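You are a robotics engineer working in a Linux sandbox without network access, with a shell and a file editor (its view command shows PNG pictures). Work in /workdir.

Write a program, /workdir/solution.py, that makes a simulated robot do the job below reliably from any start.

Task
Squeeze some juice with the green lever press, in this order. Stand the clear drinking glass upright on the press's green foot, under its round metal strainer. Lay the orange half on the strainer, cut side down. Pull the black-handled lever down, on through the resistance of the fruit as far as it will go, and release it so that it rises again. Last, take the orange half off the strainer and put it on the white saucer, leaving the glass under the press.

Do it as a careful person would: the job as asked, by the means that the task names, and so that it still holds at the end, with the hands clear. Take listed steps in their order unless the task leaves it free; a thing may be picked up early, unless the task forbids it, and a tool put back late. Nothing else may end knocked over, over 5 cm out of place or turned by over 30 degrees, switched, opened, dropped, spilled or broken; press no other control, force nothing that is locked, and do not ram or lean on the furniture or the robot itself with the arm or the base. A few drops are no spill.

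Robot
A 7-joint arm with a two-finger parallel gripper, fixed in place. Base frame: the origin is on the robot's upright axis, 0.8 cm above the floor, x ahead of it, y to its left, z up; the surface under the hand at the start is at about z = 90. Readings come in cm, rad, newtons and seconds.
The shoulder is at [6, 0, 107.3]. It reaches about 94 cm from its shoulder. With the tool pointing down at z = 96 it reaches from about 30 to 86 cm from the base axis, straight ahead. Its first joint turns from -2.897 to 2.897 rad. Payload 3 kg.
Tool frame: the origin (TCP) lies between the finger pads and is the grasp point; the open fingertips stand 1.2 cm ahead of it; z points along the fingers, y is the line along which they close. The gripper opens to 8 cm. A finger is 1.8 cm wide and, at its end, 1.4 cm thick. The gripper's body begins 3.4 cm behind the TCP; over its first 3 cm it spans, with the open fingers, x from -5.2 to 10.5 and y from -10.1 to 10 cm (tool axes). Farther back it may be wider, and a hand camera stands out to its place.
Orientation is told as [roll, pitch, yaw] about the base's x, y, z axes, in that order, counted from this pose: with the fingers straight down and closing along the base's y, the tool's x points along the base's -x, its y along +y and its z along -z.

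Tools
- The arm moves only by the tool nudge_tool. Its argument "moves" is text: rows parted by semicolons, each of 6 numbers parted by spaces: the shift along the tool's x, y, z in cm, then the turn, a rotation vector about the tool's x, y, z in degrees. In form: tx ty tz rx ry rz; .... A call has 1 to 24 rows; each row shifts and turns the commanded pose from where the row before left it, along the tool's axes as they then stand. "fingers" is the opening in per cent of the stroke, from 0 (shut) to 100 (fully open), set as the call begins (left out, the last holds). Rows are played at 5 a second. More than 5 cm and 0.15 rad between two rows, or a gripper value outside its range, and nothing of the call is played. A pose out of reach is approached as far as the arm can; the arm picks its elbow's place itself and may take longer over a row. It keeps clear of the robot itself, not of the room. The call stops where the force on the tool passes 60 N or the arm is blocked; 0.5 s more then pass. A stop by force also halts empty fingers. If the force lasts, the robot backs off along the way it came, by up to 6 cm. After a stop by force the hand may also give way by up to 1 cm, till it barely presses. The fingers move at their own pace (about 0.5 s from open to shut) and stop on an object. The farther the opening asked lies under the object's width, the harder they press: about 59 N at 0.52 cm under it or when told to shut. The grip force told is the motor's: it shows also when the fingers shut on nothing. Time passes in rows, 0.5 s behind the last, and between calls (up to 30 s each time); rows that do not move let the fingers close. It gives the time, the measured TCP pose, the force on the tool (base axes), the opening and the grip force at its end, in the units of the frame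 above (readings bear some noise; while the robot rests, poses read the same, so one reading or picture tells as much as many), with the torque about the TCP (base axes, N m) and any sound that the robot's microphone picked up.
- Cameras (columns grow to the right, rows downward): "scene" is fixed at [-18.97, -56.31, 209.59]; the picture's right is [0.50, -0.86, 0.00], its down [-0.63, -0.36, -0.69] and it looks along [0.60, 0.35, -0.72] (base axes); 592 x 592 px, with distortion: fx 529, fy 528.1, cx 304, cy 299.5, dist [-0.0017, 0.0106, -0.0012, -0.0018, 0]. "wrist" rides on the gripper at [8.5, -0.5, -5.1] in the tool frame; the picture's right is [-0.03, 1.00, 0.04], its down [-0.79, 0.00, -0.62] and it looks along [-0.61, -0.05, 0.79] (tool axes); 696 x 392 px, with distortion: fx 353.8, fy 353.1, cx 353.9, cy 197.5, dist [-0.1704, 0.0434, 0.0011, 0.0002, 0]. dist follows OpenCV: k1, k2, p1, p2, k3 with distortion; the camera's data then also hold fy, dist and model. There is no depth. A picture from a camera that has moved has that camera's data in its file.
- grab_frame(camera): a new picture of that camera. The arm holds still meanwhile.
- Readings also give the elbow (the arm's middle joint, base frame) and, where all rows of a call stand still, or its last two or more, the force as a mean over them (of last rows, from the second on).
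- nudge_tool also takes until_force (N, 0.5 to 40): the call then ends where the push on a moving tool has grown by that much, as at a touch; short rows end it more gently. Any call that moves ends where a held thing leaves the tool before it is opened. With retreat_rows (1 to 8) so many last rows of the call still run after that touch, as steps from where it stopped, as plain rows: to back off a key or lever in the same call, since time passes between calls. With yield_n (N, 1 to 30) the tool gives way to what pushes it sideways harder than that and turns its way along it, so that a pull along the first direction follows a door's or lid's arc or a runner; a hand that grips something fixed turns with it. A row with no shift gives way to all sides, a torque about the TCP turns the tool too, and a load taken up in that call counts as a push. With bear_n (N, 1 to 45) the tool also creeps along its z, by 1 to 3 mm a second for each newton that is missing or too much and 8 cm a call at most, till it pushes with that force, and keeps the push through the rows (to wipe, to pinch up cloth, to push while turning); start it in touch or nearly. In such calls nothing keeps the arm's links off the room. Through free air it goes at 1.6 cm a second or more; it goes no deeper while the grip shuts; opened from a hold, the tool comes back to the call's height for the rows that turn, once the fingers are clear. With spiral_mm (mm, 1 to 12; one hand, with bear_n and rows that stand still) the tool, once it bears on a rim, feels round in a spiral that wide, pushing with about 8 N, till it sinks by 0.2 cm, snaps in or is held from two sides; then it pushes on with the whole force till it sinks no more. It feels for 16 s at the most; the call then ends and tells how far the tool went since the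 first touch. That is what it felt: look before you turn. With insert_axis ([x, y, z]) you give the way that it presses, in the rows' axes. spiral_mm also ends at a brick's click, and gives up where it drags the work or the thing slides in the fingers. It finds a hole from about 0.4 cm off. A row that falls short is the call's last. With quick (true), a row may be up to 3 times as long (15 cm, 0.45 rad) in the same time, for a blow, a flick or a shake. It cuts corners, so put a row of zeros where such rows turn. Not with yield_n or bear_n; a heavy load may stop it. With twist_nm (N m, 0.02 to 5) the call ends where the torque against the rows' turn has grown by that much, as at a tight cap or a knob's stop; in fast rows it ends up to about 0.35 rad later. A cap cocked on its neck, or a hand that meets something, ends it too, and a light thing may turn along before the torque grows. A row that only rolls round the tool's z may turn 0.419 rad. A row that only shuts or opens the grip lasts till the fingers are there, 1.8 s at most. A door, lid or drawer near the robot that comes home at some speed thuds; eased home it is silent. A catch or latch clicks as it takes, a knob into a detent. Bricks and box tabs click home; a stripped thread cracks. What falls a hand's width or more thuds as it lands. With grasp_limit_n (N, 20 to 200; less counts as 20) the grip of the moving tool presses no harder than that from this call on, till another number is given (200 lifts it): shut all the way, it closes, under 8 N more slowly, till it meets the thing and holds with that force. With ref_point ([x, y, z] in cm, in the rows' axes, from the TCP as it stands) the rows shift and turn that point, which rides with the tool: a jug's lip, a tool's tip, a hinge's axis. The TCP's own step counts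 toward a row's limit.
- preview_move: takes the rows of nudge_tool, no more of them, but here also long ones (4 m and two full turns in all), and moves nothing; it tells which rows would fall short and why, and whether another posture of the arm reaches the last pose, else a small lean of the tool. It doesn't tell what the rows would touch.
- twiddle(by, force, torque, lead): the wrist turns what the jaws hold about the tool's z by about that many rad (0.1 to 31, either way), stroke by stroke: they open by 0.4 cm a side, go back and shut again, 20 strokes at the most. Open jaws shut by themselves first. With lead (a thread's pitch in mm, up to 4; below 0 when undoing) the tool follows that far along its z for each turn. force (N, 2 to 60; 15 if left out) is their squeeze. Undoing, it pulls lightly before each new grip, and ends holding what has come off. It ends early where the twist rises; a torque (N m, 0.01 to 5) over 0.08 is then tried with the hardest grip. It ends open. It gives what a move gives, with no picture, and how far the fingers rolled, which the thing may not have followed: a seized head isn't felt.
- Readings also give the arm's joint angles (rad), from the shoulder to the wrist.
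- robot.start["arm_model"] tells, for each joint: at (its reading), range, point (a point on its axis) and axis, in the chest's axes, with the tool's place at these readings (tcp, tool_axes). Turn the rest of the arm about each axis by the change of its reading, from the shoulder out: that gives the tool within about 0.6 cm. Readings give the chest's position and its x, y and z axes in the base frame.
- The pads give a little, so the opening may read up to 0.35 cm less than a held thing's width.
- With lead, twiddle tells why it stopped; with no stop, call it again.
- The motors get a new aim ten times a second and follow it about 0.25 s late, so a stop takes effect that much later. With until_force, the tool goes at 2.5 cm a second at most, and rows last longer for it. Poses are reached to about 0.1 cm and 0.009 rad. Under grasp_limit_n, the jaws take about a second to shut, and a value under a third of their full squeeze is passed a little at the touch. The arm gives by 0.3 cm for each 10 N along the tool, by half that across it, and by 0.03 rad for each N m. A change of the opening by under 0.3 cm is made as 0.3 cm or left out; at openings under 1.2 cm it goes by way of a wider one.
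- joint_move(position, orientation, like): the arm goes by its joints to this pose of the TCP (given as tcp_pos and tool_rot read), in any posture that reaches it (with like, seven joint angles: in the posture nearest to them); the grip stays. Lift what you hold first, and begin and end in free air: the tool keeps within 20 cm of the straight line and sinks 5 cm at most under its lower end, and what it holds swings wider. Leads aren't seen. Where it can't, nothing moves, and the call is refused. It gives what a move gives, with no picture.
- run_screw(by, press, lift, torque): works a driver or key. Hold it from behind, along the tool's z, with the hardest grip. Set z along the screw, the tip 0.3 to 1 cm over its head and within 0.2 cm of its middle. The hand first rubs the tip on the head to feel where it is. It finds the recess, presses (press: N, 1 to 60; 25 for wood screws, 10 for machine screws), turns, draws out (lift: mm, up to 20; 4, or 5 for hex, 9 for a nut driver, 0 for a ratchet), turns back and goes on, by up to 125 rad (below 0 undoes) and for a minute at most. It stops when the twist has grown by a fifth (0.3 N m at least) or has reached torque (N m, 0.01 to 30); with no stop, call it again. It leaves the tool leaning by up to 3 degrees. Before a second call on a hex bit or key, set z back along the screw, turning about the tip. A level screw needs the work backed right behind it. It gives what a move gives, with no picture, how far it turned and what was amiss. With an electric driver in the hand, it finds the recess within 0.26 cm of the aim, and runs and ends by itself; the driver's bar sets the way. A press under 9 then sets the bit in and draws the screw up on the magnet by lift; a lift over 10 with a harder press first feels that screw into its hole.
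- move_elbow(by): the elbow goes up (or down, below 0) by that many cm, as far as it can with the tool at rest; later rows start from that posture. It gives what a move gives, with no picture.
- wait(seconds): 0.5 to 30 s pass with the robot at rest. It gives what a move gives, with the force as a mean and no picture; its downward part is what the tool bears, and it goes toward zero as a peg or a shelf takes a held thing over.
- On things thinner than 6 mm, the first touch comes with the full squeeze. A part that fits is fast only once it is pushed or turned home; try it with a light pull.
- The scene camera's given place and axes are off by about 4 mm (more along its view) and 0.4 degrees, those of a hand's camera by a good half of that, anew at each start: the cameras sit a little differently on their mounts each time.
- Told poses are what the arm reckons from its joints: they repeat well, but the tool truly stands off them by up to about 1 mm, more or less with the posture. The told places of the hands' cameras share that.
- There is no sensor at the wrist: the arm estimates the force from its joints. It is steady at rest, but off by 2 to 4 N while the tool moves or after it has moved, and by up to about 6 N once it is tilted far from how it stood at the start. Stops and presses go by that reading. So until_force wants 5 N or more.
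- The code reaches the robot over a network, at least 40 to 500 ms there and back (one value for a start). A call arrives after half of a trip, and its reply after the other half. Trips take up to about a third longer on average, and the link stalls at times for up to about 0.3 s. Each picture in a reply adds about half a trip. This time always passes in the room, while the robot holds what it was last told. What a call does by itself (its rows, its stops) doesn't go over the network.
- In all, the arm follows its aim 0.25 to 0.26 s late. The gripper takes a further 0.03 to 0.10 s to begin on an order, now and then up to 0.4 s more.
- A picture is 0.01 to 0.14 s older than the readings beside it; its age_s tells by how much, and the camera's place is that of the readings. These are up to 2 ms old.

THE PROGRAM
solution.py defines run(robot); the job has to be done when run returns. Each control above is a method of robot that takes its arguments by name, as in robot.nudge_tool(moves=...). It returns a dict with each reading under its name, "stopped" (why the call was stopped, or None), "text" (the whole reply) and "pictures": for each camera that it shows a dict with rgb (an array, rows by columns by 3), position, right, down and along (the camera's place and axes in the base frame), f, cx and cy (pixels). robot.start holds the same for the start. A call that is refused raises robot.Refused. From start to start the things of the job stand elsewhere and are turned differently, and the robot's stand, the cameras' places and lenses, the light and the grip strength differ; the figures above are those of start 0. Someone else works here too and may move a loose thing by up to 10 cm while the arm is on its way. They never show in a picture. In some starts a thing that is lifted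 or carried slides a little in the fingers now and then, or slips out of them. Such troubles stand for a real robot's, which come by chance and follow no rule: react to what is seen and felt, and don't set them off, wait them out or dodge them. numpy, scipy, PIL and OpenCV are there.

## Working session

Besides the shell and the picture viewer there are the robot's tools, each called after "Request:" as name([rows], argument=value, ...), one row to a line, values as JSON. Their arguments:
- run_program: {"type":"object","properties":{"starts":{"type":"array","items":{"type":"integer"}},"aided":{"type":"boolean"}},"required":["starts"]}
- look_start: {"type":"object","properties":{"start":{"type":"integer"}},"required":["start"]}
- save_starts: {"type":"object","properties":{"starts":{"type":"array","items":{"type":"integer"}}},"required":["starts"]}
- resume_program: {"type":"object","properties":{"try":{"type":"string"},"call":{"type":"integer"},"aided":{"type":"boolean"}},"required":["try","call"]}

Start 0 reads:
time_s: 0.0
tcp_pos: [55.8, 12.47, 130.55]
tool_rot: [-0.002, 0.0, 0.002]
ft_force: [0.0, 0.0, 0.0]
torque: [0.0, 0.0, 0.0]
gripper_width: 8.01
gripper_force: 0.0
joint angles: [0.194, -0.099, 0.049, 1.58, 0.003, 1.663, 0.241]
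elbow: [10.9, 1.39, 139.59]
chest position: [0.01, -0.0, 107.3]
chest axes: [[1.0, 0.0, 0.0], [0.0, 1.0, 0.0], [0.0, 0.0, 1.0]]
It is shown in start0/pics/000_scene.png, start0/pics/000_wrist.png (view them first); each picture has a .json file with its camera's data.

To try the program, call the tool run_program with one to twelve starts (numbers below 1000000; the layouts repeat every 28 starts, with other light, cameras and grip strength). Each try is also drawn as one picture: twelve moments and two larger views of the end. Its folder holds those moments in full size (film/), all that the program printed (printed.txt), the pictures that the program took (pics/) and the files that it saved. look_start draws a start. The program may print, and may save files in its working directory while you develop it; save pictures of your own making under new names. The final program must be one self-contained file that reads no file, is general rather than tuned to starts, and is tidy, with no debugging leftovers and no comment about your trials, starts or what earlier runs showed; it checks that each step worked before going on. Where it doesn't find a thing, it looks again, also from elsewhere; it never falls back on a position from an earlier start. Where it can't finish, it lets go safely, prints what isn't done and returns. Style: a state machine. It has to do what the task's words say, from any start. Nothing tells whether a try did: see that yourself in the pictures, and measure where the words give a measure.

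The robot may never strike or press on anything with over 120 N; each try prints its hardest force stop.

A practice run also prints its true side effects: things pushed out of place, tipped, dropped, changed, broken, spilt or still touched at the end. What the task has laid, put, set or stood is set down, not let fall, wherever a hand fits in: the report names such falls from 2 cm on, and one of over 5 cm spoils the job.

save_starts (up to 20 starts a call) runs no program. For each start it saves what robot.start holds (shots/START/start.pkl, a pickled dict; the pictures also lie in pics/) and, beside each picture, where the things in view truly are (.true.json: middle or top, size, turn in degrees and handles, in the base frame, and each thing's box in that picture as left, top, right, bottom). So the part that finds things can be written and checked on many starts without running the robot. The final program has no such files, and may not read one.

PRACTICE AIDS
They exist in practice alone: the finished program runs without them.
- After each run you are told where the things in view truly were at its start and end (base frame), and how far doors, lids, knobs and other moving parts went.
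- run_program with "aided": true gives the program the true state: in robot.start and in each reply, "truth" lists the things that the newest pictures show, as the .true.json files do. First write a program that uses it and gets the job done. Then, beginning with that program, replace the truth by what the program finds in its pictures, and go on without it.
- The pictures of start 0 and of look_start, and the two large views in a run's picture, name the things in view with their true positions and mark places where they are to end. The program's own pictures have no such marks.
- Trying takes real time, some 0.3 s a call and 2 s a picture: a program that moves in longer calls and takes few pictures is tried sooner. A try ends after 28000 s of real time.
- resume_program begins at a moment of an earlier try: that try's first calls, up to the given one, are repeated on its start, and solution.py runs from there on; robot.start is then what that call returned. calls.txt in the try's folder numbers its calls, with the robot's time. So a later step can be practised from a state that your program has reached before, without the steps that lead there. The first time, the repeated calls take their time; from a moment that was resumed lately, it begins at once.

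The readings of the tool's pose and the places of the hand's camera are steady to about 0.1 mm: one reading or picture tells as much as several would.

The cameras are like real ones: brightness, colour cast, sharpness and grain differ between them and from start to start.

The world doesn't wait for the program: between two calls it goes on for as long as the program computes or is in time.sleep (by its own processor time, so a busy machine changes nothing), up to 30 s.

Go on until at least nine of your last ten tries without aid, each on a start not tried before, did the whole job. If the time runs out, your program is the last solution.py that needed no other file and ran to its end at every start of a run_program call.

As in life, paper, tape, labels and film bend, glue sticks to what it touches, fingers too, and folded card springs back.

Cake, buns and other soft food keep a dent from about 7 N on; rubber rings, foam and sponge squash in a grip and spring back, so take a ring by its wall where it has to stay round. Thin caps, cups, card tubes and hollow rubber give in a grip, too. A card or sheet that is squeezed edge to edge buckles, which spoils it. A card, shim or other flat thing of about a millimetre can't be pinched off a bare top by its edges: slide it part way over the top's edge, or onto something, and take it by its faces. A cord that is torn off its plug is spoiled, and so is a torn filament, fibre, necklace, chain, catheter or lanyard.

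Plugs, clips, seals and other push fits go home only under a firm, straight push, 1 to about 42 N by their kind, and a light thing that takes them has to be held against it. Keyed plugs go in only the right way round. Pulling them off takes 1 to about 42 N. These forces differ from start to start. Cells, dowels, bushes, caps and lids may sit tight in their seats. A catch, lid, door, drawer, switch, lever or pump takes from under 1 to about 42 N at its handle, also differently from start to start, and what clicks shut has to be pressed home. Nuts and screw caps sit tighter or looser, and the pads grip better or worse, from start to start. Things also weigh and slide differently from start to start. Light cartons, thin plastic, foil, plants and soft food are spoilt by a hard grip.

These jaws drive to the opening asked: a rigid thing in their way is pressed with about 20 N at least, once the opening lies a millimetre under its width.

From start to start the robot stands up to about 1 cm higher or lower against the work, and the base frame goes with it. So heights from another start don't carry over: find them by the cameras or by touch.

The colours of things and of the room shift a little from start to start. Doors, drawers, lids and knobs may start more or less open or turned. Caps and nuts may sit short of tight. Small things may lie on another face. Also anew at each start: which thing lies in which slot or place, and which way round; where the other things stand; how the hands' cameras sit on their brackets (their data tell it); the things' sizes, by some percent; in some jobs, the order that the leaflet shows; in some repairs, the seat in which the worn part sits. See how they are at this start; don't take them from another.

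```bash
cd /workdir && ls -laR . | head -50 && cat start0/pics/*.json && nproc && free -g && python3 -c "import cv2, numpy, scipy; print(cv2.__version__, numpy.__version__, scipy.__version__)"
```

```text
.:
total 16
drwxr-xr-x  4 agent agent 4096 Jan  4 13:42 .
drwxr-xr-x 22 root  root  4096 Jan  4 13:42 ..
drwxr-xr-x  2 agent agent 4096 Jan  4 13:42 pics
drwxr-xr-x  3 agent agent 4096 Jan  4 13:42 start0

./pics:
total 8
drwxr-xr-x 2 agent agent 4096 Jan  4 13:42 .
drwxr-xr-x 4 agent agent 4096 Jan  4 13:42 ..

./start0:
total 12
drwxr-xr-x 3 agent agent 4096 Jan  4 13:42 .
drwxr-xr-x 4 agent agent 4096 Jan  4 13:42 ..
drwxr-xr-x 2 agent agent 4096 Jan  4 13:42 pics

./start0/pics:
total 820
drwxr-xr-x 2 agent agent   4096 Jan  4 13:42 .
drwxr-xr-x 3 agent agent   4096 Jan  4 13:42 ..
-rw-r--r-- 1 agent agent    276 Jan  1  1970 000_scene.json
-rw-r--r-- 1 agent agent 512297 Jan  1  1970 000_scene.png
-rw-r--r-- 1 agent agent    272 Jan  1  1970 000_wrist.json
-rw-r--r-- 1 agent agent 306346 Jan  1  1970 000_wrist.png
{"position": [-18.97, -56.31, 209.59], "right": [0.5018, -0.865, 0.0], "down": [-0.6264, -0.3634, -0.6896], "along": [0.5965, 0.346, -0.7242], "f": 529.0, "cx": 304.0, "cy": 299.5, "fy": 528.1, "dist": [-0.0017, 0.0106, -0.0012, -0.0018, 0], "model": "radial", "age_s": 0.106}{"position": [47.26, 11.97, 135.6], "right": [0.0239, 0.9987, -0.0435], "down": [0.7879, 0.008, 0.6158], "along": [0.6153, -0.049, -0.7867], "f": 353.8, "cx": 353.9, "cy": 197.5, "fy": 353.1, "dist": [-0.1704, 0.0434, 0.0011, 0.0002, 0], "model": "radial", "age_s": 0.039}2
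               total        used        free      shared  buff/cache   available
Mem:               3           0           3           0           0           3
Swap:              0           0           0
4.12.0 2.3.5 1.16.1
```

View /workdir/start0/pics/000_scene.png

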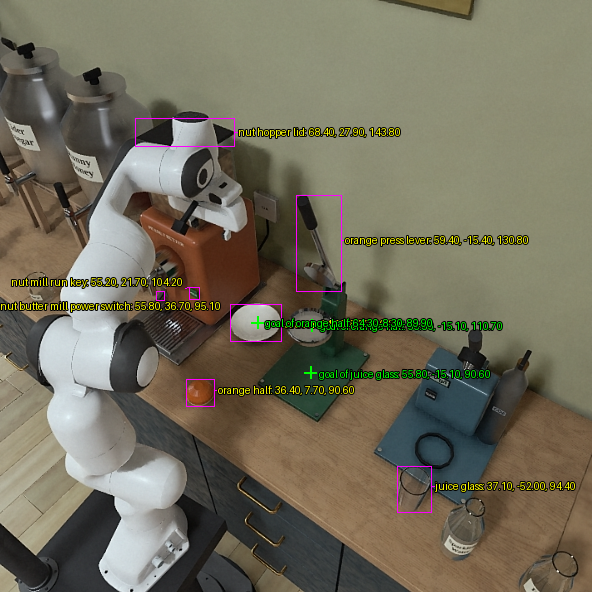

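View /workdir/start0/pics/000_wrist.png

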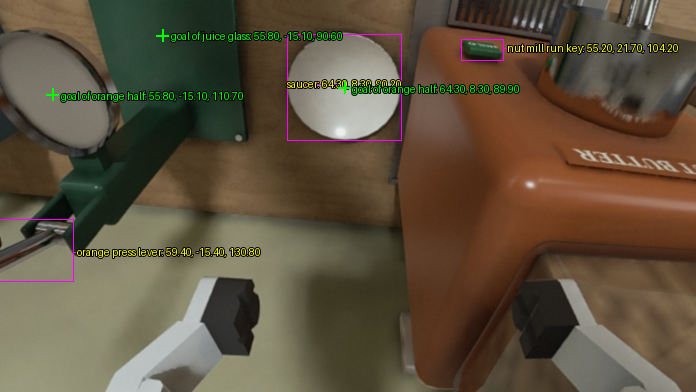

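Request:
save_starts(starts=[0,1,2,3,4,5,6,7,8,9,10,11,12,13,14,15,16,17,18,19])

```text
shots/0: start.pkl, pics/000_scene.true.json, pics/000_wrist.true.json
shots/1: start.pkl, pics/000_scene.true.json, pics/000_wrist.true.json
shots/2: start.pkl, pics/000_scene.true.json, pics/000_wrist.true.json
shots/3: start.pkl, pics/000_scene.true.json, pics/000_wrist.true.json
shots/4: start.pkl, pics/000_scene.true.json, pics/000_wrist.true.json
shots/5: start.pkl, pics/000_scene.true.json, pics/000_wrist.true.json
shots/6: start.pkl, pics/000_scene.true.json, pics/000_wrist.true.json
shots/7: start.pkl, pics/000_scene.true.json, pics/000_wrist.true.json
shots/8: start.pkl, pics/000_scene.true.json, pics/000_wrist.true.json
shots/9: start.pkl, pics/000_scene.true.json, pics/000_wrist.true.json
shots/10: start.pkl, pics/000_scene.true.json, pics/000_wrist.true.json
shots/11: start.pkl, pics/000_scene.true.json, pics/000_wrist.true.json
shots/12: start.pkl, pics/000_scene.true.json, pics/000_wrist.true.json
shots/13: start.pkl, pics/000_scene.true.json, pics/000_wrist.true.json
shots/14: start.pkl, pics/000_scene.true.json, pics/000_wrist.true.json
shots/15: start.pkl, pics/000_scene.true.json, pics/000_wrist.true.json
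shots/16: start.pkl, pics/000_scene.true.json, pics/000_wrist.true.json
shots/17: start.pkl, pics/000_scene.true.json, pics/000_wrist.true.json
shots/18: start.pkl, pics/000_scene.true.json, pics/000_wrist.true.json
shots/19: start.pkl, pics/000_scene.true.json, pics/000_wrist.true.json
```

```bash
cd /workdir && ls -R shots | head -30; ls pics | head; cat shots/0/pics/*.true.json 2>/dev/null || cat shots/0/*.json
```

```text
shots:
0
1
10
11
12
13
14
15
16
17
18
19
2
3
4
5
6
7
8
9

shots/0:
pics
start.pkl

shots/0/pics:
000_scene.json
000_scene.png
000_scene.true.json
{"time_s": 0.0, "things": [{"name": "juice glass", "centre": [37.1, -52.0, 94.4], "size": [6.7, 6.3, 10.4], "yaw": -179.0, "tilt": 0, "foot_top_z": [89.2, 99.7], "box": [397, 466, 431, 512]}, {"name": "foot of the orange press", "top": [55.8, -15.1, 90.6], "size": [10.0, 10.0], "yaw": 174.0}, {"name": "orange half", "centre": [36.4, 7.7, 90.6], "corners": [[35.2, 4.3, 89.3], [39.9, 6.6, 89.3], [37.6, 11.2, 89.3], [33.0, 8.9, 89.3]], "top_z": 92.8, "box": [186, 379, 214, 406]}, {"name": "press strainer", "top": [55.8, -15.1, 110.7], "size": [9.0, 9.0], "yaw": 174.0}, {"name": "orange press lever", "centre": [59.4, -15.4, 130.8], "handles": [[54.3, -14.9, 146.4]], "moves": "turns", "axis": [-0.1, -0.99, 0.0], "pivot": [66.2, -16.1, 116.7], "now": -0.0, "shut_open": [0.0, 68.0], "box": [296, 195, 341, 291]}, {"name": "saucer", "centre": [64.3, 8.3, 90.2], "size": [15.0, 14.3, 1.9], "yaw": -91.0, "tilt": 0, "foot_top_z": [89.2, 91.2], "box": [230, 304, 281, 341]}, {"name": "nut hopper lid", "centre": [68.4, 27.9, 143.8], "handles": [[57.0, 29.0, 143.8]], "moves": "turns", "axis": [0.1, 0.99, 0.0], "pivot": [77.3, 27.0, 144.2], "now": -0.0, "shut_open": [0.0, 100.0], "box": [135, 118, 234, 146]}, {"name": "nut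 mill run key", "centre": [55.2, 21.7, 104.2], "handles": [[54.9, 21.7, 104.2]], "moves": "slides", "axis": [0.99, -0.1, 0.0], "now": -0.0, "shut_open": [0.0, 0.4], "box": [189, 287, 199, 299]}, {"name": "nut butter mill power switch", "centre": [55.8, 36.7, 95.1], "handles": [[55.1, 36.8, 94.8]], "moves": "turns", "axis": [0.1, 0.99, 0.0], "pivot": [57.2, 36.6, 95.7], "now": -25.0, "shut_open": [-25.0, 25.0], "box": [156, 291, 164, 300]}]}{"time_s": 0.0, "things": [{"name": "juice glass", "centre": [37.1, -52.0, 94.4], "size": [6.7, 6.3, 10.4], "yaw": -179.0, "tilt": 0, "foot_top_z": [89.2, 99.7]}, {"name": "foot of the orange press", "top": [55.8, -15.1, 90.6], "size": [10.0, 10.0], "yaw": 174.0}, {"name": "orange half", "centre": [36.4, 7.7, 90.6], "corners": [[35.2, 4.3, 89.3], [39.9, 6.6, 89.3], [37.6, 11.2, 89.3], [33.0, 8.9, 89.3]], "top_z": 92.8}, {"name": "press strainer", "top": [55.8, -15.1, 110.7], "size": [9.0, 9.0], "yaw": 174.0}, {"name": "orange press lever", "centre": [59.4, -15.4, 130.8], "handles": [[54.3, -14.9, 146.4]], "moves": "turns", "axis": [-0.1, -0.99, 0.0], "pivot": [66.2, -16.1, 116.7], "now": -0.0, "shut_open": [0.0, 68.0], "box": [-8, 219, 73, 281]}, {"name": "saucer", "centre": [64.3, 8.3, 90.2], "size": [15.0, 14.3, 1.9], "yaw": -91.0, "tilt": 0, "foot_top_z": [89.2, 91.2], "box": [287, 34, 401, 140]}, {"name": "nut hopper lid", "centre": [68.4, 27.9, 143.8], "handles": [[57.0, 29.0, 143.8]], "moves": "turns", "axis": [0.1, 0.99, 0.0], "pivot": [77.3, 27.0, 144.2], "now": -0.0, "shut_open": [0.0, 100.0]}, {"name": "nut mill run key", "centre": [55.2, 21.7, 104.2], "handles": [[54.9, 21.7, 104.2]], "moves": "slides", "axis": [0.99, -0.1, 0.0], "now": -0.0, "shut_open": [0.0, 0.4], "box": [461, 39, 503, 60]}, {"name": "nut butter mill power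 switch", "centre": [55.8, 36.7, 95.1], "handles": [[55.1, 36.8, 94.8]], "moves": "turns", "axis": [0.1, 0.99, 0.0], "pivot": [57.2, 36.6, 95.7], "now": -25.0, "shut_open": [-25.0, 25.0]}]}
```

Request:
save_starts(starts=[20,21,22,23,24,25,26,27,28,29,30,31,32,33,34,35,36,37,38,39])

```text
shots/20: start.pkl, pics/000_scene.true.json, pics/000_wrist.true.json
shots/21: start.pkl, pics/000_scene.true.json, pics/000_wrist.true.json
shots/22: start.pkl, pics/000_scene.true.json, pics/000_wrist.true.json
shots/23: start.pkl, pics/000_scene.true.json, pics/000_wrist.true.json
shots/24: start.pkl, pics/000_scene.true.json, pics/000_wrist.true.json
shots/25: start.pkl, pics/000_scene.true.json, pics/000_wrist.true.json
shots/26: start.pkl, pics/000_scene.true.json, pics/000_wrist.true.json
shots/27: start.pkl, pics/000_scene.true.json, pics/000_wrist.true.json
shots/28: start.pkl, pics/000_scene.true.json, pics/000_wrist.true.json
shots/29: start.pkl, pics/000_scene.true.json, pics/000_wrist.true.json
shots/30: start.pkl, pics/000_scene.true.json, pics/000_wrist.true.json
shots/31: start.pkl, pics/000_scene.true.json, pics/000_wrist.true.json
shots/32: start.pkl, pics/000_scene.true.json, pics/000_wrist.true.json
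shots/33: start.pkl, pics/000_scene.true.json, pics/000_wrist.true.json
shots/34: start.pkl, pics/000_scene.true.json, pics/000_wrist.true.json
shots/35: start.pkl, pics/000_scene.true.json, pics/000_wrist.true.json
shots/36: start.pkl, pics/000_scene.true.json, pics/000_wrist.true.json
shots/37: start.pkl, pics/000_scene.true.json, pics/000_wrist.true.json
shots/38: start.pkl, pics/000_scene.true.json, pics/000_wrist.true.json
shots/39: start.pkl, pics/000_scene.true.json, pics/000_wrist.true.json
```

```bash
cd /workdir && cat > tab.py <<'E'
import json,pickle,sys,os
for s in sorted(map(int,os.listdir('shots'))):
    T={t['name']:t for t in json.load(open(f'shots/{s}/pics/000_scene.true.json'))['things']}
    st=pickle.load(open(f'shots/{s}/start.pkl','rb'))
    g=T.get('juice glass',{});o=T.get('orange half',{});l=T.get('orange press lever',{});sa=T.get('saucer',{});p=T.get('press strainer',{})
    print(s,'G',g.get('centre'),g.get('size'),g.get('foot_top_z'),'box' in g,'O',o.get('centre'),o.get('top_z'),'box' in o,'P',p.get('top'),p.get('yaw'),'L',l.get('handles'),l.get('pivot'),l.get('now'),l.get('shut_open'),'S',sa.get('centre'),sa.get('size'),'box' in sa,'tcp',st['tcp_pos'], len(T))
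st=pickle.load(open(f'shots/0/start.pkl','rb'))
for k,v in st.items():
    if k!='pictures': print(k,repr(v))
for k,v in st['pictures'].items(): print(k,{a:(b if a!='rgb' else b.shape) for a,b in v.items()})
E
python3 tab.py
```

```text
0 G [37.1, -52.0, 94.4] [6.7, 6.3, 10.4] [89.2, 99.7] True O [36.4, 7.7, 90.6] 92.8 True P [55.8, -15.1, 110.7] 174.0 L [[54.3, -14.9, 146.4]] [66.2, -16.1, 116.7] -0.0 [0.0, 68.0] S [64.3, 8.3, 90.2] [15.0, 14.3, 1.9] True tcp [55.8, 12.47, 130.55] 9
1 G [41.1, -6.6, 94.4] [6.7, 6.3, 10.4] [89.2, 99.6] True O [38.1, 40.9, 90.6] 92.8 True P [59.3, 19.8, 110.7] 178.0 L [[57.9, 19.8, 146.4]] [69.8, 19.5, 116.7] -0.0 [0.0, 68.0] S [61.9, 36.3, 90.2] [15.0, 14.3, 1.9] True tcp [44.82, -5.34, 130.57] 9
2 G [55.0, 28.2, 95.6] [7.4, 7.0, 10.5] [90.4, 100.8] True O [14.0, 36.6, 91.8] 93.9 True P [41.6, 40.6, 111.9] -128.0 L [[40.7, 39.4, 147.5]] [48.1, 48.9, 117.9] -0.0 [0.0, 68.0] S [38.4, 62.9, 91.4] [15.0, 14.3, 1.9] True tcp [56.49, -9.36, 130.64] 10
3 G [45.6, 11.4, 94.4] [6.8, 6.5, 10.4] [89.2, 99.6] True O [8.7, 52.0, 90.6] 92.8 True P [37.4, 50.5, 110.7] -139.0 L [[36.2, 49.5, 146.4]] [45.3, 57.3, 116.7] -0.0 [0.0, 68.0] S [27.0, 65.5, 90.2] [15.0, 14.3, 1.9] True tcp [57.25, -2.36, 130.66] 10
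4 G [51.6, 32.1, 95.4] [6.9, 6.6, 10.0] [90.3, 100.4] True O [10.7, 45.5, 91.8] 93.9 True P [39.5, 44.9, 111.8] -139.0 L [[38.3, 44.0, 147.5]] [47.4, 51.9, 117.8] -0.0 [0.0, 68.0] S [25.8, 60.9, 91.3] [15.0, 14.3, 1.9] True tcp [57.09, -4.76, 130.63] 11
5 G [39.2, -12.8, 95.1] [6.8, 6.4, 9.4] [90.4, 99.8] True O [35.8, 30.7, 91.8] 94.0 True P [58.9, 12.6, 111.9] -178.0 L [[57.4, 12.5, 147.6]] [69.4, 13.0, 117.9] -0.0 [0.0, 68.0] S [71.1, 35.6, 91.4] [15.0, 14.3, 1.9] True tcp [55.84, -12.26, 130.65] 10
6 G [44.4, 8.4, 94.7] [7.1, 6.8, 9.7] [89.8, 99.6] True O [23.7, 36.3, 91.2] 93.4 True P [53.3, 32.7, 111.3] -142.0 L [[52.1, 31.8, 147.0]] [61.6, 39.2, 117.3] -0.0 [0.0, 68.0] S [33.9, 22.3, 90.8] [15.0, 14.3, 1.9] True tcp [57.21, 3.28, 130.62] 9
7 G [38.5, 29.1, 94.2] [7.2, 6.9, 10.4] [89.0, 99.4] True O [19.6, 43.3, 90.4] 92.6 True P [50.3, 41.6, 110.5] -140.0 L [[49.1, 40.7, 146.2]] [58.4, 48.3, 116.5] -0.0 [0.0, 68.0] S [34.0, 53.0, 90.0] [15.0, 14.3, 1.9] True tcp [56.08, -11.21, 130.66] 10
8 G [51.4, 10.8, 96.2] [7.5, 7.1, 10.6] [90.9, 101.5] True O [31.8, 50.5, 92.3] 94.5 True P [54.6, 31.3, 112.4] -179.0 L [[53.1, 31.2, 148.1]] [65.1, 31.4, 118.4] -0.0 [0.0, 68.0] S [58.3, 54.3, 91.9] [15.0, 14.3, 1.9] True tcp [45.08, 2.94, 130.58] 9
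9 G [50.7, -29.9, 94.4] [7.6, 7.3, 10.2] [89.3, 99.5] True O [44.1, 29.5, 90.7] 92.9 True P [66.1, 9.9, 110.8] -180.0 L [[64.6, 9.9, 146.5]] [76.6, 9.9, 116.8] -0.0 [0.0, 68.0] S [62.5, 34.1, 90.3] [15.0, 14.3, 1.9] True tcp [56.62, 8.52, 130.62] 7
10 G [45.1, -12.2, 95.7] [6.8, 6.5, 9.5] [91.0, 100.4] True O [41.7, 26.7, 92.4] 94.6 True P [63.1, 7.7, 112.5] -180.0 L [[61.7, 7.7, 148.2]] [73.6, 7.7, 118.5] -0.0 [0.0, 68.0] S [62.5, 24.2, 92.0] [15.0, 14.3, 1.9] True tcp [44.63, 6.45, 130.62] 7
11 G [63.1, 41.4, 95.5] [7.5, 7.1, 9.5] [90.8, 100.3] True O [12.2, 43.9, 92.2] 94.4 True P [32.3, 65.1, 112.3] -89.0 L [[32.3, 63.6, 148.0]] [32.0, 75.6, 118.3] -0.0 [0.0, 68.0] S [13.1, 70.7, 91.8] [15.0, 14.3, 1.9] True tcp [57.04, 5.24, 130.65] 6
12 G [30.7, 23.5, 96.1] [6.9, 6.6, 10.2] [91.0, 101.1] True O [32.2, 52.6, 92.4] 94.5 True P [53.1, 33.3, 112.5] -180.0 L [[51.6, 33.3, 148.1]] [63.6, 33.4, 118.5] -0.0 [0.0, 68.0] S [29.7, 39.6, 91.9] [15.0, 14.3, 1.9] True tcp [56.61, 8.44, 130.62] 9
13 G [24.9, -22.8, 95.2] [7.0, 6.6, 9.3] [90.6, 99.8] True O [56.8, 3.2, 92.0] 94.1 True P [58.0, -26.9, 112.1] 134.0 L [[57.0, -25.9, 147.7]] [65.3, -34.5, 118.1] -0.0 [0.0, 68.0] S [73.1, -16.1, 91.5] [15.0, 14.3, 1.9] True tcp [56.86, 6.75, 130.62] 8
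14 G [50.9, 22.9, 95.0] [7.4, 7.1, 9.8] [90.1, 99.9] True O [11.8, 44.9, 91.5] 93.6 True P [41.7, 44.3, 111.6] -140.0 L [[40.5, 43.3, 147.2]] [49.7, 51.0, 117.6] -0.0 [0.0, 68.0] S [25.5, 58.6, 91.0] [15.0, 14.3, 1.9] True tcp [56.89, -6.78, 130.63] 11
15 G [56.5, 36.2, 94.9] [7.0, 6.7, 9.3] [90.3, 99.6] True O [11.7, 46.4, 91.7] 93.9 True P [41.1, 44.9, 111.8] -138.0 L [[40.0, 43.9, 147.5]] [48.9, 51.9, 117.8] -0.0 [0.0, 68.0] S [21.3, 37.2, 91.3] [15.0, 14.3, 1.9] True tcp [56.85, -7.04, 130.64] 10
16 G [39.3, 17.5, 94.9] [7.7, 7.3, 10.5] [89.6, 100.1] True O [24.8, 31.1, 91.0] 93.2 True P [53.8, 28.3, 111.1] -140.0 L [[52.7, 27.3, 146.8]] [61.9, 35.0, 117.1] -0.0 [0.0, 68.0] S [54.2, 53.3, 90.6] [15.0, 14.3, 1.9] True tcp [57.17, 3.92, 130.59] 8
17 G [44.6, 31.7, 94.5] [6.9, 6.5, 9.6] [89.7, 99.3] True O [6.5, 51.3, 91.1] 93.3 True P [34.3, 55.9, 111.2] -129.0 L [[33.4, 54.8, 146.9]] [40.9, 64.1, 117.2] -0.0 [0.0, 68.0] S [21.2, 68.4, 90.7] [15.0, 14.3, 1.9] True tcp [57.17, 2.86, 130.65] 10
18 G [41.7, 27.0, 94.2] [7.0, 6.7, 9.5] [89.5, 99.0] True O [38.4, 60.8, 90.9] 93.0 True P [58.4, 38.3, 111.0] 174.0 L [[56.9, 38.4, 146.6]] [68.8, 37.1, 117.0] -0.0 [0.0, 68.0] S [59.5, 60.4, 90.4] [15.0, 14.3, 1.9] True tcp [56.66, 8.2, 130.62] 9
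19 G [48.8, 7.9, 94.1] [6.7, 6.3, 9.8] [89.2, 99.0] True O [59.1, 20.6, 90.6] 92.7 True P [63.2, -9.9, 110.7] 141.0 L [[62.1, -9.0, 146.3]] [71.4, -16.5, 116.7] -0.0 [0.0, 68.0] S [81.2, 5.0, 90.1] [15.0, 14.3, 1.9] True tcp [57.28, -1.62, 130.65] 8
20 G [52.6, -2.9, 96.0] [7.3, 7.0, 10.5] [90.7, 101.3] True O [17.6, 38.0, 92.2] 94.3 True P [46.5, 39.6, 112.2] -136.0 L [[45.4, 38.5, 147.9]] [54.0, 46.9, 118.2] -0.0 [0.0, 68.0] S [40.5, 57.0, 91.7] [15.0, 14.3, 1.9] True tcp [56.25, 10.36, 130.62] 10
21 G [19.3, -44.1, 94.8] [7.4, 7.1, 9.4] [90.1, 99.5] True O [48.5, -8.9, 91.5] 93.7 True P [47.1, -37.4, 111.6] 132.0 L [[46.1, -36.3, 147.3]] [54.2, -45.2, 117.6] -0.0 [0.0, 68.0] S [73.3, -30.5, 91.1] [15.0, 14.3, 1.9] True tcp [56.93, -6.26, 130.61] 9
22 G [34.0, 24.8, 94.3] [7.8, 7.4, 9.5] [89.6, 99.1] True O [15.6, 50.5, 91.0] 93.2 True P [44.5, 48.7, 111.1] -140.0 L [[43.4, 47.8, 146.8]] [52.6, 55.5, 117.1] -0.0 [0.0, 68.0] S [27.3, 65.9, 90.6] [15.0, 14.3, 1.9] True tcp [57.14, -4.33, 130.73] 10
23 G [57.4, 0.6, 95.5] [6.9, 6.5, 9.9] [90.5, 100.4] True O [35.6, 35.3, 91.9] 94.1 True P [58.8, 18.5, 112.0] -175.0 L [[57.3, 18.3, 147.7]] [69.3, 19.5, 118.0] -0.0 [0.0, 68.0] S [71.7, 41.3, 91.5] [15.0, 14.3, 1.9] True tcp [56.79, -7.52, 130.58] 9
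24 G [63.9, -21.1, 94.8] [7.3, 7.0, 9.5] [90.0, 99.6] True O [42.2, 13.1, 91.5] 93.6 True P [62.4, -7.9, 111.6] 179.0 L [[60.9, -7.8, 147.2]] [72.9, -8.0, 117.6] -0.0 [0.0, 68.0] S [62.7, 10.4, 91.0] [15.0, 14.3, 1.9] True tcp [45.1, -2.69, 130.6] 7
25 G [-0.7, -55.7, 95.8] [6.7, 6.3, 10.4] [90.6, 100.9] True O [12.6, -36.6, 92.0] 94.2 True P [13.7, -66.4, 112.1] 136.0 L [[12.6, -65.3, 147.7]] [21.2, -73.7, 118.1] -0.0 [0.0, 68.0] S [33.8, -61.9, 91.5] [15.0, 14.3, 1.9] True tcp [43.18, -12.32, 130.65] 13
26 G [45.1, 21.4, 96.0] [7.6, 7.2, 10.1] [91.0, 101.0] True O [41.4, 35.1, 92.4] 94.5 True P [61.6, 15.9, 112.5] 179.0 L [[60.1, 15.9, 148.1]] [72.1, 15.7, 118.5] -0.0 [0.0, 68.0] S [75.2, 36.5, 91.9] [15.0, 14.3, 1.9] True tcp [56.78, -7.33, 130.64] 9
27 G [35.1, 13.9, 94.0] [7.8, 7.4, 9.4] [89.3, 98.6] True O [34.6, 59.9, 90.7] 92.8 True P [54.0, 39.6, 110.8] 177.0 L [[52.5, 39.7, 146.4]] [64.4, 39.1, 116.8] -0.0 [0.0, 68.0] S [49.6, 58.4, 90.2] [15.0, 14.3, 1.9] True tcp [56.33, 9.9, 130.6] 9
28 G [37.1, -52.0, 94.4] [6.7, 6.3, 10.4] [89.2, 99.7] True O [36.4, 7.7, 90.6] 92.8 True P [55.8, -15.1, 110.7] 174.0 L [[54.3, -14.9, 146.4]] [66.2, -16.1, 116.7] -0.0 [0.0, 68.0] S [64.3, 8.3, 90.2] [15.0, 14.3, 1.9] True tcp [55.83, 12.4, 130.6] 9
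29 G [41.1, -6.6, 94.4] [6.7, 6.3, 10.4] [89.2, 99.6] True O [38.1, 40.9, 90.6] 92.8 True P [59.3, 19.8, 110.7] 178.0 L [[57.9, 19.8, 146.4]] [69.8, 19.5, 116.7] -0.0 [0.0, 68.0] S [61.9, 36.3, 90.2] [15.0, 14.3, 1.9] True tcp [44.84, -5.31, 130.61] 8
30 G [55.0, 28.2, 95.6] [7.4, 7.0, 10.5] [90.4, 100.8] True O [14.0, 36.6, 91.8] 93.9 True P [41.6, 40.6, 111.9] -128.0 L [[40.7, 39.4, 147.5]] [48.1, 48.9, 117.9] -0.0 [0.0, 68.0] S [38.4, 62.9, 91.4] [15.0, 14.3, 1.9] True tcp [56.41, -9.27, 130.63] 10
31 G [45.6, 11.4, 94.4] [6.8, 6.5, 10.4] [89.2, 99.6] True O [8.7, 52.0, 90.6] 92.8 True P [37.4, 50.5, 110.7] -139.0 L [[36.2, 49.5, 146.4]] [45.3, 57.3, 116.7] -0.0 [0.0, 68.0] S [27.0, 65.5, 90.2] [15.0, 14.3, 1.9] True tcp [57.28, -2.27, 130.54] 10
32 G [51.6, 32.1, 95.4] [6.9, 6.6, 10.0] [90.3, 100.4] True O [10.7, 45.5, 91.8] 93.9 True P [39.5, 44.9, 111.8] -139.0 L [[38.3, 44.0, 147.5]] [47.4, 51.9, 117.8] -0.0 [0.0, 68.0] S [25.8, 60.9, 91.3] [15.0, 14.3, 1.9] True tcp [57.09, -4.81, 130.61] 10
33 G [39.2, -12.8, 95.1] [6.8, 6.4, 9.4] [90.4, 99.8] True O [35.8, 30.7, 91.8] 94.0 True P [58.9, 12.6, 111.9] -178.0 L [[57.4, 12.5, 147.6]] [69.4, 13.0, 117.9] -0.0 [0.0, 68.0] S [71.1, 35.6, 91.4] [15.0, 14.3, 1.9] True tcp [55.79, -12.26, 130.63] 10
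34 G [44.4, 8.4, 94.7] [7.1, 6.8, 9.7] [89.8, 99.6] True O [23.7, 36.3, 91.2] 93.4 True P [53.3, 32.7, 111.3] -142.0 L [[52.1, 31.8, 147.0]] [61.6, 39.2, 117.3] -0.0 [0.0, 68.0] S [33.9, 22.3, 90.8] [15.0, 14.3, 1.9] True tcp [57.22, 3.28, 130.6] 9
35 G [38.5, 29.1, 94.2] [7.2, 6.9, 10.4] [89.0, 99.4] True O [19.6, 43.3, 90.4] 92.6 True P [50.3, 41.6, 110.5] -140.0 L [[49.1, 40.7, 146.2]] [58.4, 48.3, 116.5] -0.0 [0.0, 68.0] S [34.0, 53.0, 90.0] [15.0, 14.3, 1.9] True tcp [56.13, -11.18, 130.57] 10
36 G [51.4, 10.8, 96.2] [7.5, 7.1, 10.6] [90.9, 101.5] True O [31.8, 50.5, 92.3] 94.5 True P [54.6, 31.3, 112.4] -179.0 L [[53.1, 31.2, 148.1]] [65.1, 31.4, 118.4] -0.0 [0.0, 68.0] S [58.3, 54.3, 91.9] [15.0, 14.3, 1.9] True tcp [45.02, 2.91, 130.6] 9
37 G [50.7, -29.9, 94.4] [7.6, 7.3, 10.2] [89.3, 99.5] True O [44.1, 29.5, 90.7] 92.9 True P [66.1, 9.9, 110.8] -180.0 L [[64.6, 9.9, 146.5]] [76.6, 9.9, 116.8] -0.0 [0.0, 68.0] S [62.5, 34.1, 90.3] [15.0, 14.3, 1.9] True tcp [56.6, 8.56, 130.64] 7
38 G [45.1, -12.2, 95.7] [6.8, 6.5, 9.5] [91.0, 100.4] True O [41.7, 26.7, 92.4] 94.6 True P [63.1, 7.7, 112.5] -180.0 L [[61.7, 7.7, 148.2]] [73.6, 7.7, 118.5] -0.0 [0.0, 68.0] S [62.5, 24.3, 92.0] [15.0, 14.3, 1.9] True tcp [44.65, 6.47, 130.62] 7
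39 G [63.1, 41.4, 95.5] [7.5, 7.1, 9.5] [90.8, 100.3] True O [12.2, 43.9, 92.2] 94.4 True P [32.3, 65.1, 112.3] -89.0 L [[32.3, 63.6, 148.0]] [32.0, 75.6, 118.3] -0.0 [0.0, 68.0] S [13.1, 70.7, 91.8] [15.0, 14.3, 1.9] True tcp [57.04, 5.22, 130.63] 6
stopped None
text 'time_s: 0.0\ntcp_pos: [55.8, 12.47, 130.55]\ntool_rot: [-0.002, 0.0, 0.002]\nft_force: [0.0, 0.0, 0.0]\ntorque: [0.0, 0.0, 0.0]\ngripper_width: 8.01\ngripper_force: 0.0\njoint angles: [0.194, -0.099, 0.049, 1.58, 0.003, 1.663, 0.241]\nelbow: [10.9, 1.39, 139.59]\nchest position: [0.01, -0.0, 107.3]\nchest axes: [[1.0, 0.0, 0.0], [0.0, 1.0, 0.0], [0.0, 0.0, 1.0]]'
time_s 0.0
tcp_pos [55.8, 12.47, 130.55]
tool_rot [-0.002, 0.0, 0.002]
ft_force [0.0, 0.0, 0.0]
torque [0.0, 0.0, 0.0]
gripper_width 8.01
gripper_force 0.0
joint angles [0.194, -0.099, 0.049, 1.58, 0.003, 1.663, 0.241]
elbow [10.9, 1.39, 139.59]
chest position [0.01, -0.0, 107.3]
chest axes [[1.0, 0.0, 0.0], [0.0, 1.0, 0.0], [0.0, 0.0, 1.0]]
arm_model {'at': [0.19373, -0.09966, 0.04817, 1.57952, 0.00367, 1.66278, 0.24103], 'range': [[-2.86234, 2.86234], [-1.72788, 1.72788], [-2.86234, 2.86234], [0.10472, 3.03687], [-2.86234, 2.86234], [-0.57596, 3.12414], [-3.64774, 2.07694]], 'point': [[6.0, 0.0, 0.0], [6.0, 0.0, 0.0], [2.91, -0.61, 31.44], [10.88, 1.36, 32.26], [47.27, 10.39, 43.96], [47.27, 10.39, 43.96], [55.81, 12.49, 33.25]], 'axis': [[0.0, 0.0, 1.0], [-0.1925, 0.9813, 0.0], [-0.0977, -0.0192, 0.995], [-0.2394, 0.9709, -0.0048], [0.9668, 0.2388, 0.0907], [-0.2397, 0.9708, -0.0011], [-0.0008, -0.0014, -1.0]], 'slides': [False, False, False, False, False, False, False], 'tcp': [55.8, 12.48, 23.25], 'tool_axes': [[-1.0, -0.001, 0.0009], [-0.001, 1.0, -0.0014], [-0.0008, -0.0014, -1.0]]}
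scene {'position': array([-18.97, -56.31, 209.59]), 'right': array([ 0.5018, -0.865 ,  0.    ]), 'down': array([-0.6264, -0.3634, -0.6896]), 'along': array([ 0.5965,  0.346 , -0.7242]), 'f': 529.0, 'cx': 304.0, 'cy': 299.5, 'fy': 528.1, 'dist': array([-0.0017,  0.0106, -0.0012, -0.0018,  0.    ]), 'model': 'radial', 'age_s': 0.106, 'rgb': (592, 592, 3)}
wrist {'position': array([ 47.26,  11.97, 135.6 ]), 'right': array([ 0.0239,  0.9987, -0.0435]), 'down': array([0.7879, 0.008 , 0.6158]), 'along': array([ 0.6153, -0.049 , -0.7867]), 'f': 353.8, 'cx': 353.9, 'cy': 197.5, 'fy': 353.1, 'dist': array([-0.1704,  0.0434,  0.0011,  0.0002,  0.    ]), 'model': 'radial', 'age_s': 0.039, 'rgb': (392, 696, 3)}
```

```bash
cd /workdir && mkdir -p v && cat > mont.py <<'E'
import pickle,cv2,numpy as np
for k in range(0,28,6):
    ims=[]
    for s in range(k,k+6):
        st=pickle.load(open(f'shots/{s}/start.pkl','rb'))
        im=st['pictures']['scene']['rgb'][:,:,::-1].copy()
        im=cv2.resize(im,(592,592))
        cv2.putText(im,str(s),(10,30),0,1,(0,0,255),2)
        ims.append(im)
    cv2.imwrite(f'v/m{k}.png',np.vstack([np.hstack(ims[:3]),np.hstack(ims[3:])]))
for s in range(40):
    st=pickle.load(open(f'shots/{s}/start.pkl','rb'))
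    print(s,[(k,p['rgb'].shape,p['position'].round(0),p['along'].round(2),p['f'],p['dist'][:2]) for k,p in st['pictures'].items()],st['chest position'])
E
python3 mont.py
```

```text
0 [('scene', (592, 592, 3), array([-19., -56., 210.]), array([ 0.6 ,  0.35, -0.72]), 529.0, array([-0.0017,  0.0106])), ('wrist', (392, 696, 3), array([ 47.,  12., 136.]), array([ 0.62, -0.05, -0.79]), 353.8, array([-0.1704,  0.0434]))] [0.01, -0.0, 107.3]
1 [('scene', (592, 592, 3), array([ -5.,  63., 206.]), array([ 0.48, -0.51, -0.72]), 564.2, array([-0.0131,  0.0076])), ('wrist', (392, 696, 3), array([ 36.,  -5., 136.]), array([ 0.57, -0.02, -0.82]), 402.2, array([-0.2   ,  0.0392]))] [-0.01, 0.01, 107.32]
2 [('scene', (592, 592, 3), array([-31.,  38., 202.]), array([ 0.71, -0.02, -0.7 ]), 513.9, array([0.0014, 0.0029])), ('wrist', (392, 696, 3), array([ 47.,  -9., 136.]), array([ 0.57,  0.04, -0.82]), 377.1, array([-0.1508,  0.0554]))] [0.02, -0.0, 107.29]
3 [('scene', (592, 592, 3), array([-68.,  92., 209.]), array([ 0.69, -0.42, -0.59]), 726.5, array([-0.0092, -0.0079])), ('wrist', (392, 696, 3), array([ 48.,  -2., 136.]), array([ 0.59,  0.03, -0.81]), 375.4, array([-0.1985,  0.0765]))] [-0.01, 0.01, 107.33]
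4 [('scene', (592, 592, 3), array([-28.,  31., 213.]), array([ 0.63,  0.11, -0.77]), 583.2, array([ 0.0013, -0.0063])), ('wrist', (392, 696, 3), array([ 49.,  -5., 136.]), array([ 0.52, -0.01, -0.85]), 343.0, array([-0.1412,  0.0348]))] [0.01, -0.0, 107.31]
5 [('scene', (592, 592, 3), array([-26.,  84., 231.]), array([ 0.54, -0.49, -0.69]), 756.4, array([ 0.0304, -0.0047])), ('wrist', (392, 696, 3), array([ 46., -12., 136.]), array([ 0.5 , -0.  , -0.86]), 372.0, array([-0.136 ,  0.0389]))] [0.01, -0.01, 107.3]
6 [('scene', (592, 592, 3), array([  1.,  79., 194.]), array([ 0.44, -0.61, -0.66]), 518.6, array([-0.0215, -0.0002])), ('wrist', (392, 696, 3), array([ 49.,   4., 136.]), array([ 0.53, -0.07, -0.84]), 385.7, array([-0.142 ,  0.0311]))] [-0.01, -0.01, 107.3]
7 [('scene', (592, 592, 3), array([-15.,  53., 209.]), array([ 0.58, -0.24, -0.78]), 569.0, array([ 0.0017, -0.0051])), ('wrist', (392, 696, 3), array([ 47., -12., 136.]), array([ 0.62,  0.05, -0.79]), 365.2, array([-0.1451,  0.0509]))] [-0.01, 0.0, 107.33]
8 [('scene', (592, 592, 3), array([ -3.,  66., 214.]), array([ 0.49, -0.39, -0.78]), 573.0, array([-0.0053, -0.0018])), ('wrist', (392, 696, 3), array([ 36.,   3., 135.]), array([ 0.53, -0.07, -0.84]), 356.8, array([-0.1921,  0.0467]))] [-0.02, 0.01, 107.28]
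9 [('scene', (592, 592, 3), array([ 10.,  85., 188.]), array([ 0.36, -0.76, -0.54]), 537.6, array([-0.0004,  0.0022])), ('wrist', (392, 696, 3), array([ 47.,   9., 136.]), array([ 0.53, -0.05, -0.85]), 411.2, array([-0.1651,  0.0236]))] [-0.02, -0.01, 107.31]
10 [('scene', (592, 592, 3), array([-16.,  69., 182.]), array([ 0.62, -0.63, -0.48]), 527.3, array([-0.0122, -0.0017])), ('wrist', (392, 696, 3), array([ 35.,   6., 136.]), array([ 0.6, -0. , -0.8]), 351.5, array([-0.166 ,  0.0545]))] [-0.01, 0.01, 107.3]
11 [('scene', (592, 592, 3), array([ 96.,  29., 220.]), array([-0.55,  0.19, -0.81]), 565.5, array([ 0.0342, -0.0197])), ('wrist', (392, 696, 3), array([ 48.,   5., 136.]), array([ 0.54,  0.02, -0.84]), 310.1, array([-0.1483,  0.0578]))] [-0.01, -0.0, 107.29]
12 [('scene', (592, 592, 3), array([ 18., 105., 186.]), array([ 0.22, -0.8 , -0.56]), 466.0, array([ 0.0194, -0.008 ])), ('wrist', (392, 696, 3), array([ 48.,   9., 136.]), array([ 0.62, -0.05, -0.78]), 350.2, array([-0.1971,  0.0479]))] [-0.0, 0.01, 107.29]
13 [('scene', (592, 592, 3), array([ -1., -68., 210.]), array([ 0.43,  0.53, -0.73]), 665.6, array([ 0.0426, -0.01  ])), ('wrist', (392, 696, 3), array([ 48.,   7., 136.]), array([ 0.56,  0.02, -0.83]), 374.6, array([-0.1847,  0.035 ]))] [0.0, -0.01, 107.29]
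14 [('scene', (592, 592, 3), array([-42.,  92., 227.]), array([ 0.56, -0.41, -0.72]), 762.4, array([ 0.0001, -0.0034])), ('wrist', (392, 696, 3), array([ 48.,  -6., 136.]), array([ 0.6 ,  0.03, -0.8 ]), 362.4, array([-0.1437,  0.0409]))] [0.0, 0.01, 107.3]
15 [('scene', (592, 592, 3), array([-10.,  87., 193.]), array([ 0.46, -0.58, -0.67]), 493.1, array([ 0.0423, -0.0128])), ('wrist', (392, 696, 3), array([ 48.,  -7., 135.]), array([ 0.58,  0.04, -0.81]), 375.0, array([-0.1389,  0.0146]))] [0.01, -0.03, 107.3]
16 [('scene', (592, 592, 3), array([-23.,  38., 209.]), array([ 0.68, -0.08, -0.73]), 564.9, array([0.0177, 0.0017])), ('wrist', (392, 696, 3), array([ 48.,   3., 136.]), array([ 0.56,  0.07, -0.82]), 399.1, array([-0.1528,  0.0417]))] [-0.02, -0.02, 107.32]
17 [('scene', (592, 592, 3), array([-29.,  22., 216.]), array([ 0.59,  0.21, -0.78]), 608.4, array([-0.0042,  0.0047])), ('wrist', (392, 696, 3), array([ 49.,   3., 135.]), array([ 0.57,  0.06, -0.82]), 399.1, array([-0.1455,  0.0308]))] [-0.02, -0.01, 107.31]
18 [('scene', (592, 592, 3), array([-15.,  70., 205.]), array([ 0.63, -0.36, -0.69]), 552.6, array([ 0.0372, -0.0151])), ('wrist', (392, 696, 3), array([ 48.,   8., 136.]), array([ 0.51, -0.02, -0.86]), 384.8, array([-0.1964,  0.0478]))] [0.02, -0.01, 107.3]
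19 [('scene', (592, 592, 3), array([ 50.,  78., 200.]), array([ 0.03, -0.78, -0.63]), 563.0, array([ 0.0082, -0.0074])), ('wrist', (392, 696, 3), array([ 48.,  -2., 136.]), array([ 0.49, -0.03, -0.87]), 373.9, array([-0.1436,  0.0247]))] [-0.01, -0.02, 107.3]
20 [('scene', (592, 592, 3), array([-39.,  43., 205.]), array([ 0.73, -0.13, -0.67]), 561.8, array([-0.0198,  0.0074])), ('wrist', (392, 696, 3), array([ 47.,  11., 136.]), array([ 0.59, -0.02, -0.81]), 384.3, array([-0.1467,  0.0127]))] [-0.0, 0.0, 107.31]
21 [('scene', (592, 592, 3), array([ -91., -103.,  227.]), array([ 0.73,  0.41, -0.55]), 815.0, array([-0.0046,  0.0002])), ('wrist', (392, 696, 3), array([ 48.,  -6., 136.]), array([ 0.55, -0.03, -0.84]), 326.9, array([-0.1543,  0.0433]))] [0.02, -0.01, 107.3]
22 [('scene', (592, 592, 3), array([-25.,  50., 218.]), array([ 0.58, -0.16, -0.8 ]), 646.6, array([ 0.0553, -0.0146])), ('wrist', (392, 696, 3), array([ 48.,  -5., 136.]), array([ 0.57, -0.01, -0.82]), 333.6, array([-0.1439,  0.0366]))] [-0.01, -0.01, 107.29]
23 [('scene', (592, 592, 3), array([ -6.,  49., 206.]), array([ 0.61, -0.31, -0.73]), 523.3, array([ 0.039 , -0.0167])), ('wrist', (392, 696, 3), array([ 48.,  -7., 136.]), array([ 0.61,  0.06, -0.79]), 410.0, array([-0.1604,  0.0184]))] [0.0, -0.03, 107.3]
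24 [('scene', (592, 592, 3), array([ 43., -72., 196.]), array([ 0.14,  0.75, -0.65]), 561.9, array([ 0.0165, -0.0055])), ('wrist', (392, 696, 3), array([ 37.,  -2., 136.]), array([ 0.54,  0.  , -0.84]), 354.0, array([-0.1626,  0.0554]))] [-0.01, 0.01, 107.3]
25 [('scene', (592, 592, 3), array([-85., -13., 198.]), array([ 0.81, -0.31, -0.5 ]), 729.6, array([-0.0021, -0.0032])), ('wrist', (392, 696, 3), array([ 34., -12., 136.]), array([ 0.62, -0.  , -0.78]), 379.5, array([-0.1357,  0.033 ]))] [-0.0, 0.03, 107.31]
26 [('scene', (592, 592, 3), array([-14.,  62., 199.]), array([ 0.66, -0.43, -0.62]), 548.7, array([-0.0191, -0.013 ])), ('wrist', (392, 696, 3), array([ 48.,  -7., 135.]), array([ 0.49, -0.02, -0.87]), 391.0, array([-0.1674,  0.0445]))] [0.01, -0.01, 107.31]
27 [('scene', (592, 592, 3), array([-14.,  97., 187.]), array([ 0.53, -0.65, -0.55]), 519.4, array([-0.0011, -0.0032])), ('wrist', (392, 696, 3), array([ 48.,  10., 135.]), array([ 0.49, -0.05, -0.87]), 381.2, array([-0.1331,  0.0409]))] [0.01, 0.01, 107.29]
28 [('scene', (592, 592, 3), array([  6., -92., 199.]), array([ 0.35,  0.68, -0.65]), 520.1, array([-0.0051, -0.0025])), ('wrist', (392, 696, 3), array([ 47.,  12., 135.]), array([ 0.55, -0.  , -0.84]), 355.5, array([-0.1931,  0.0529]))] [0.02, 0.0, 107.31]
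29 [('scene', (592, 592, 3), array([-22.,  44., 203.]), array([ 0.7 , -0.27, -0.67]), 567.8, array([-0.009 ,  0.0077])), ('wrist', (392, 696, 3), array([ 36.,  -5., 136.]), array([ 0.56,  0.04, -0.83]), 398.4, array([-0.2   ,  0.0438]))] [0.01, 0.01, 107.29]
30 [('scene', (592, 592, 3), array([-26.,  48., 206.]), array([ 0.66, -0.11, -0.74]), 539.0, array([0.0116, 0.0097])), ('wrist', (392, 696, 3), array([ 48.,  -9., 136.]), array([ 0.62, -0.05, -0.78]), 350.2, array([-0.179,  0.049]))] [0.0, 0.01, 107.32]
31 [('scene', (592, 592, 3), array([-30.,  87., 196.]), array([ 0.59, -0.48, -0.65]), 527.7, array([-0.0231, -0.0003])), ('wrist', (392, 696, 3), array([ 48.,  -3., 136.]), array([ 0.52, -0.06, -0.85]), 344.8, array([-0.1786,  0.039 ]))] [0.01, -0.01, 107.29]
32 [('scene', (592, 592, 3), array([109.,  -5., 201.]), array([-0.69,  0.39, -0.6 ]), 672.6, array([ 0.0075, -0.0125])), ('wrist', (392, 696, 3), array([ 48.,  -4., 136.]), array([ 0.51, -0.01, -0.86]), 367.3, array([-0.1453,  0.046 ]))] [0.01, 0.02, 107.3]
33 [('scene', (592, 592, 3), array([-21.,  86., 232.]), array([ 0.5, -0.5, -0.7]), 786.7, array([-0.0066,  0.0261])), ('wrist', (392, 696, 3), array([ 47., -13., 136.]), array([ 0.54,  0.06, -0.84]), 340.1, array([-0.1528,  0.0562]))] [0.02, 0.01, 107.3]
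34 [('scene', (592, 592, 3), array([-35.,  84., 215.]), array([ 0.59, -0.49, -0.65]), 688.2, array([ 0.0081, -0.0125])), ('wrist', (392, 696, 3), array([ 48.,   4., 136.]), array([ 0.54,  0.05, -0.84]), 434.9, array([-0.1929,  0.0299]))] [0.03, -0.0, 107.31]
35 [('scene', (592, 592, 3), array([-32.,  32., 199.]), array([ 0.75,  0.02, -0.66]), 519.4, array([-0.0144, -0.0068])), ('wrist', (392, 696, 3), array([ 47., -11., 136.]), array([ 0.51, -0.07, -0.86]), 371.8, array([-0.1705,  0.045 ]))] [-0.01, 0.0, 107.3]
36 [('scene', (592, 592, 3), array([ 10., 112., 181.]), array([ 0.36, -0.8 , -0.49]), 502.3, array([ 0.0207, -0.0002])), ('wrist', (392, 696, 3), array([ 36.,   3., 136.]), array([ 0.57, -0.02, -0.82]), 422.6, array([-0.1976,  0.045 ]))] [-0.0, -0.0, 107.29]
37 [('scene', (592, 592, 3), array([  1., -63., 195.]), array([ 0.48,  0.63, -0.62]), 484.8, array([ 0.0328, -0.0171])), ('wrist', (392, 696, 3), array([ 48.,   8., 136.]), array([ 0.52, -0.06, -0.85]), 353.1, array([-0.1517,  0.0311]))] [0.01, -0.0, 107.28]
38 [('scene', (592, 592, 3), array([  2.,  83., 183.]), array([ 0.41, -0.77, -0.49]), 521.1, array([-0.0112, -0.0018])), ('wrist', (392, 696, 3), array([ 36.,   6., 136.]), array([ 0.54, -0.05, -0.84]), 408.7, array([-0.1861,  0.0518]))] [-0.02, 0.01, 107.31]
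39 [('scene', (592, 592, 3), array([ 85.,   4., 220.]), array([-0.46,  0.41, -0.78]), 569.5, array([ 0.0423, -0.0202])), ('wrist', (392, 696, 3), array([ 48.,   5., 136.]), array([ 0.62, -0.06, -0.78]), 396.8, array([-0.1551,  0.027 ]))] [-0.02, 0.01, 107.31]
```

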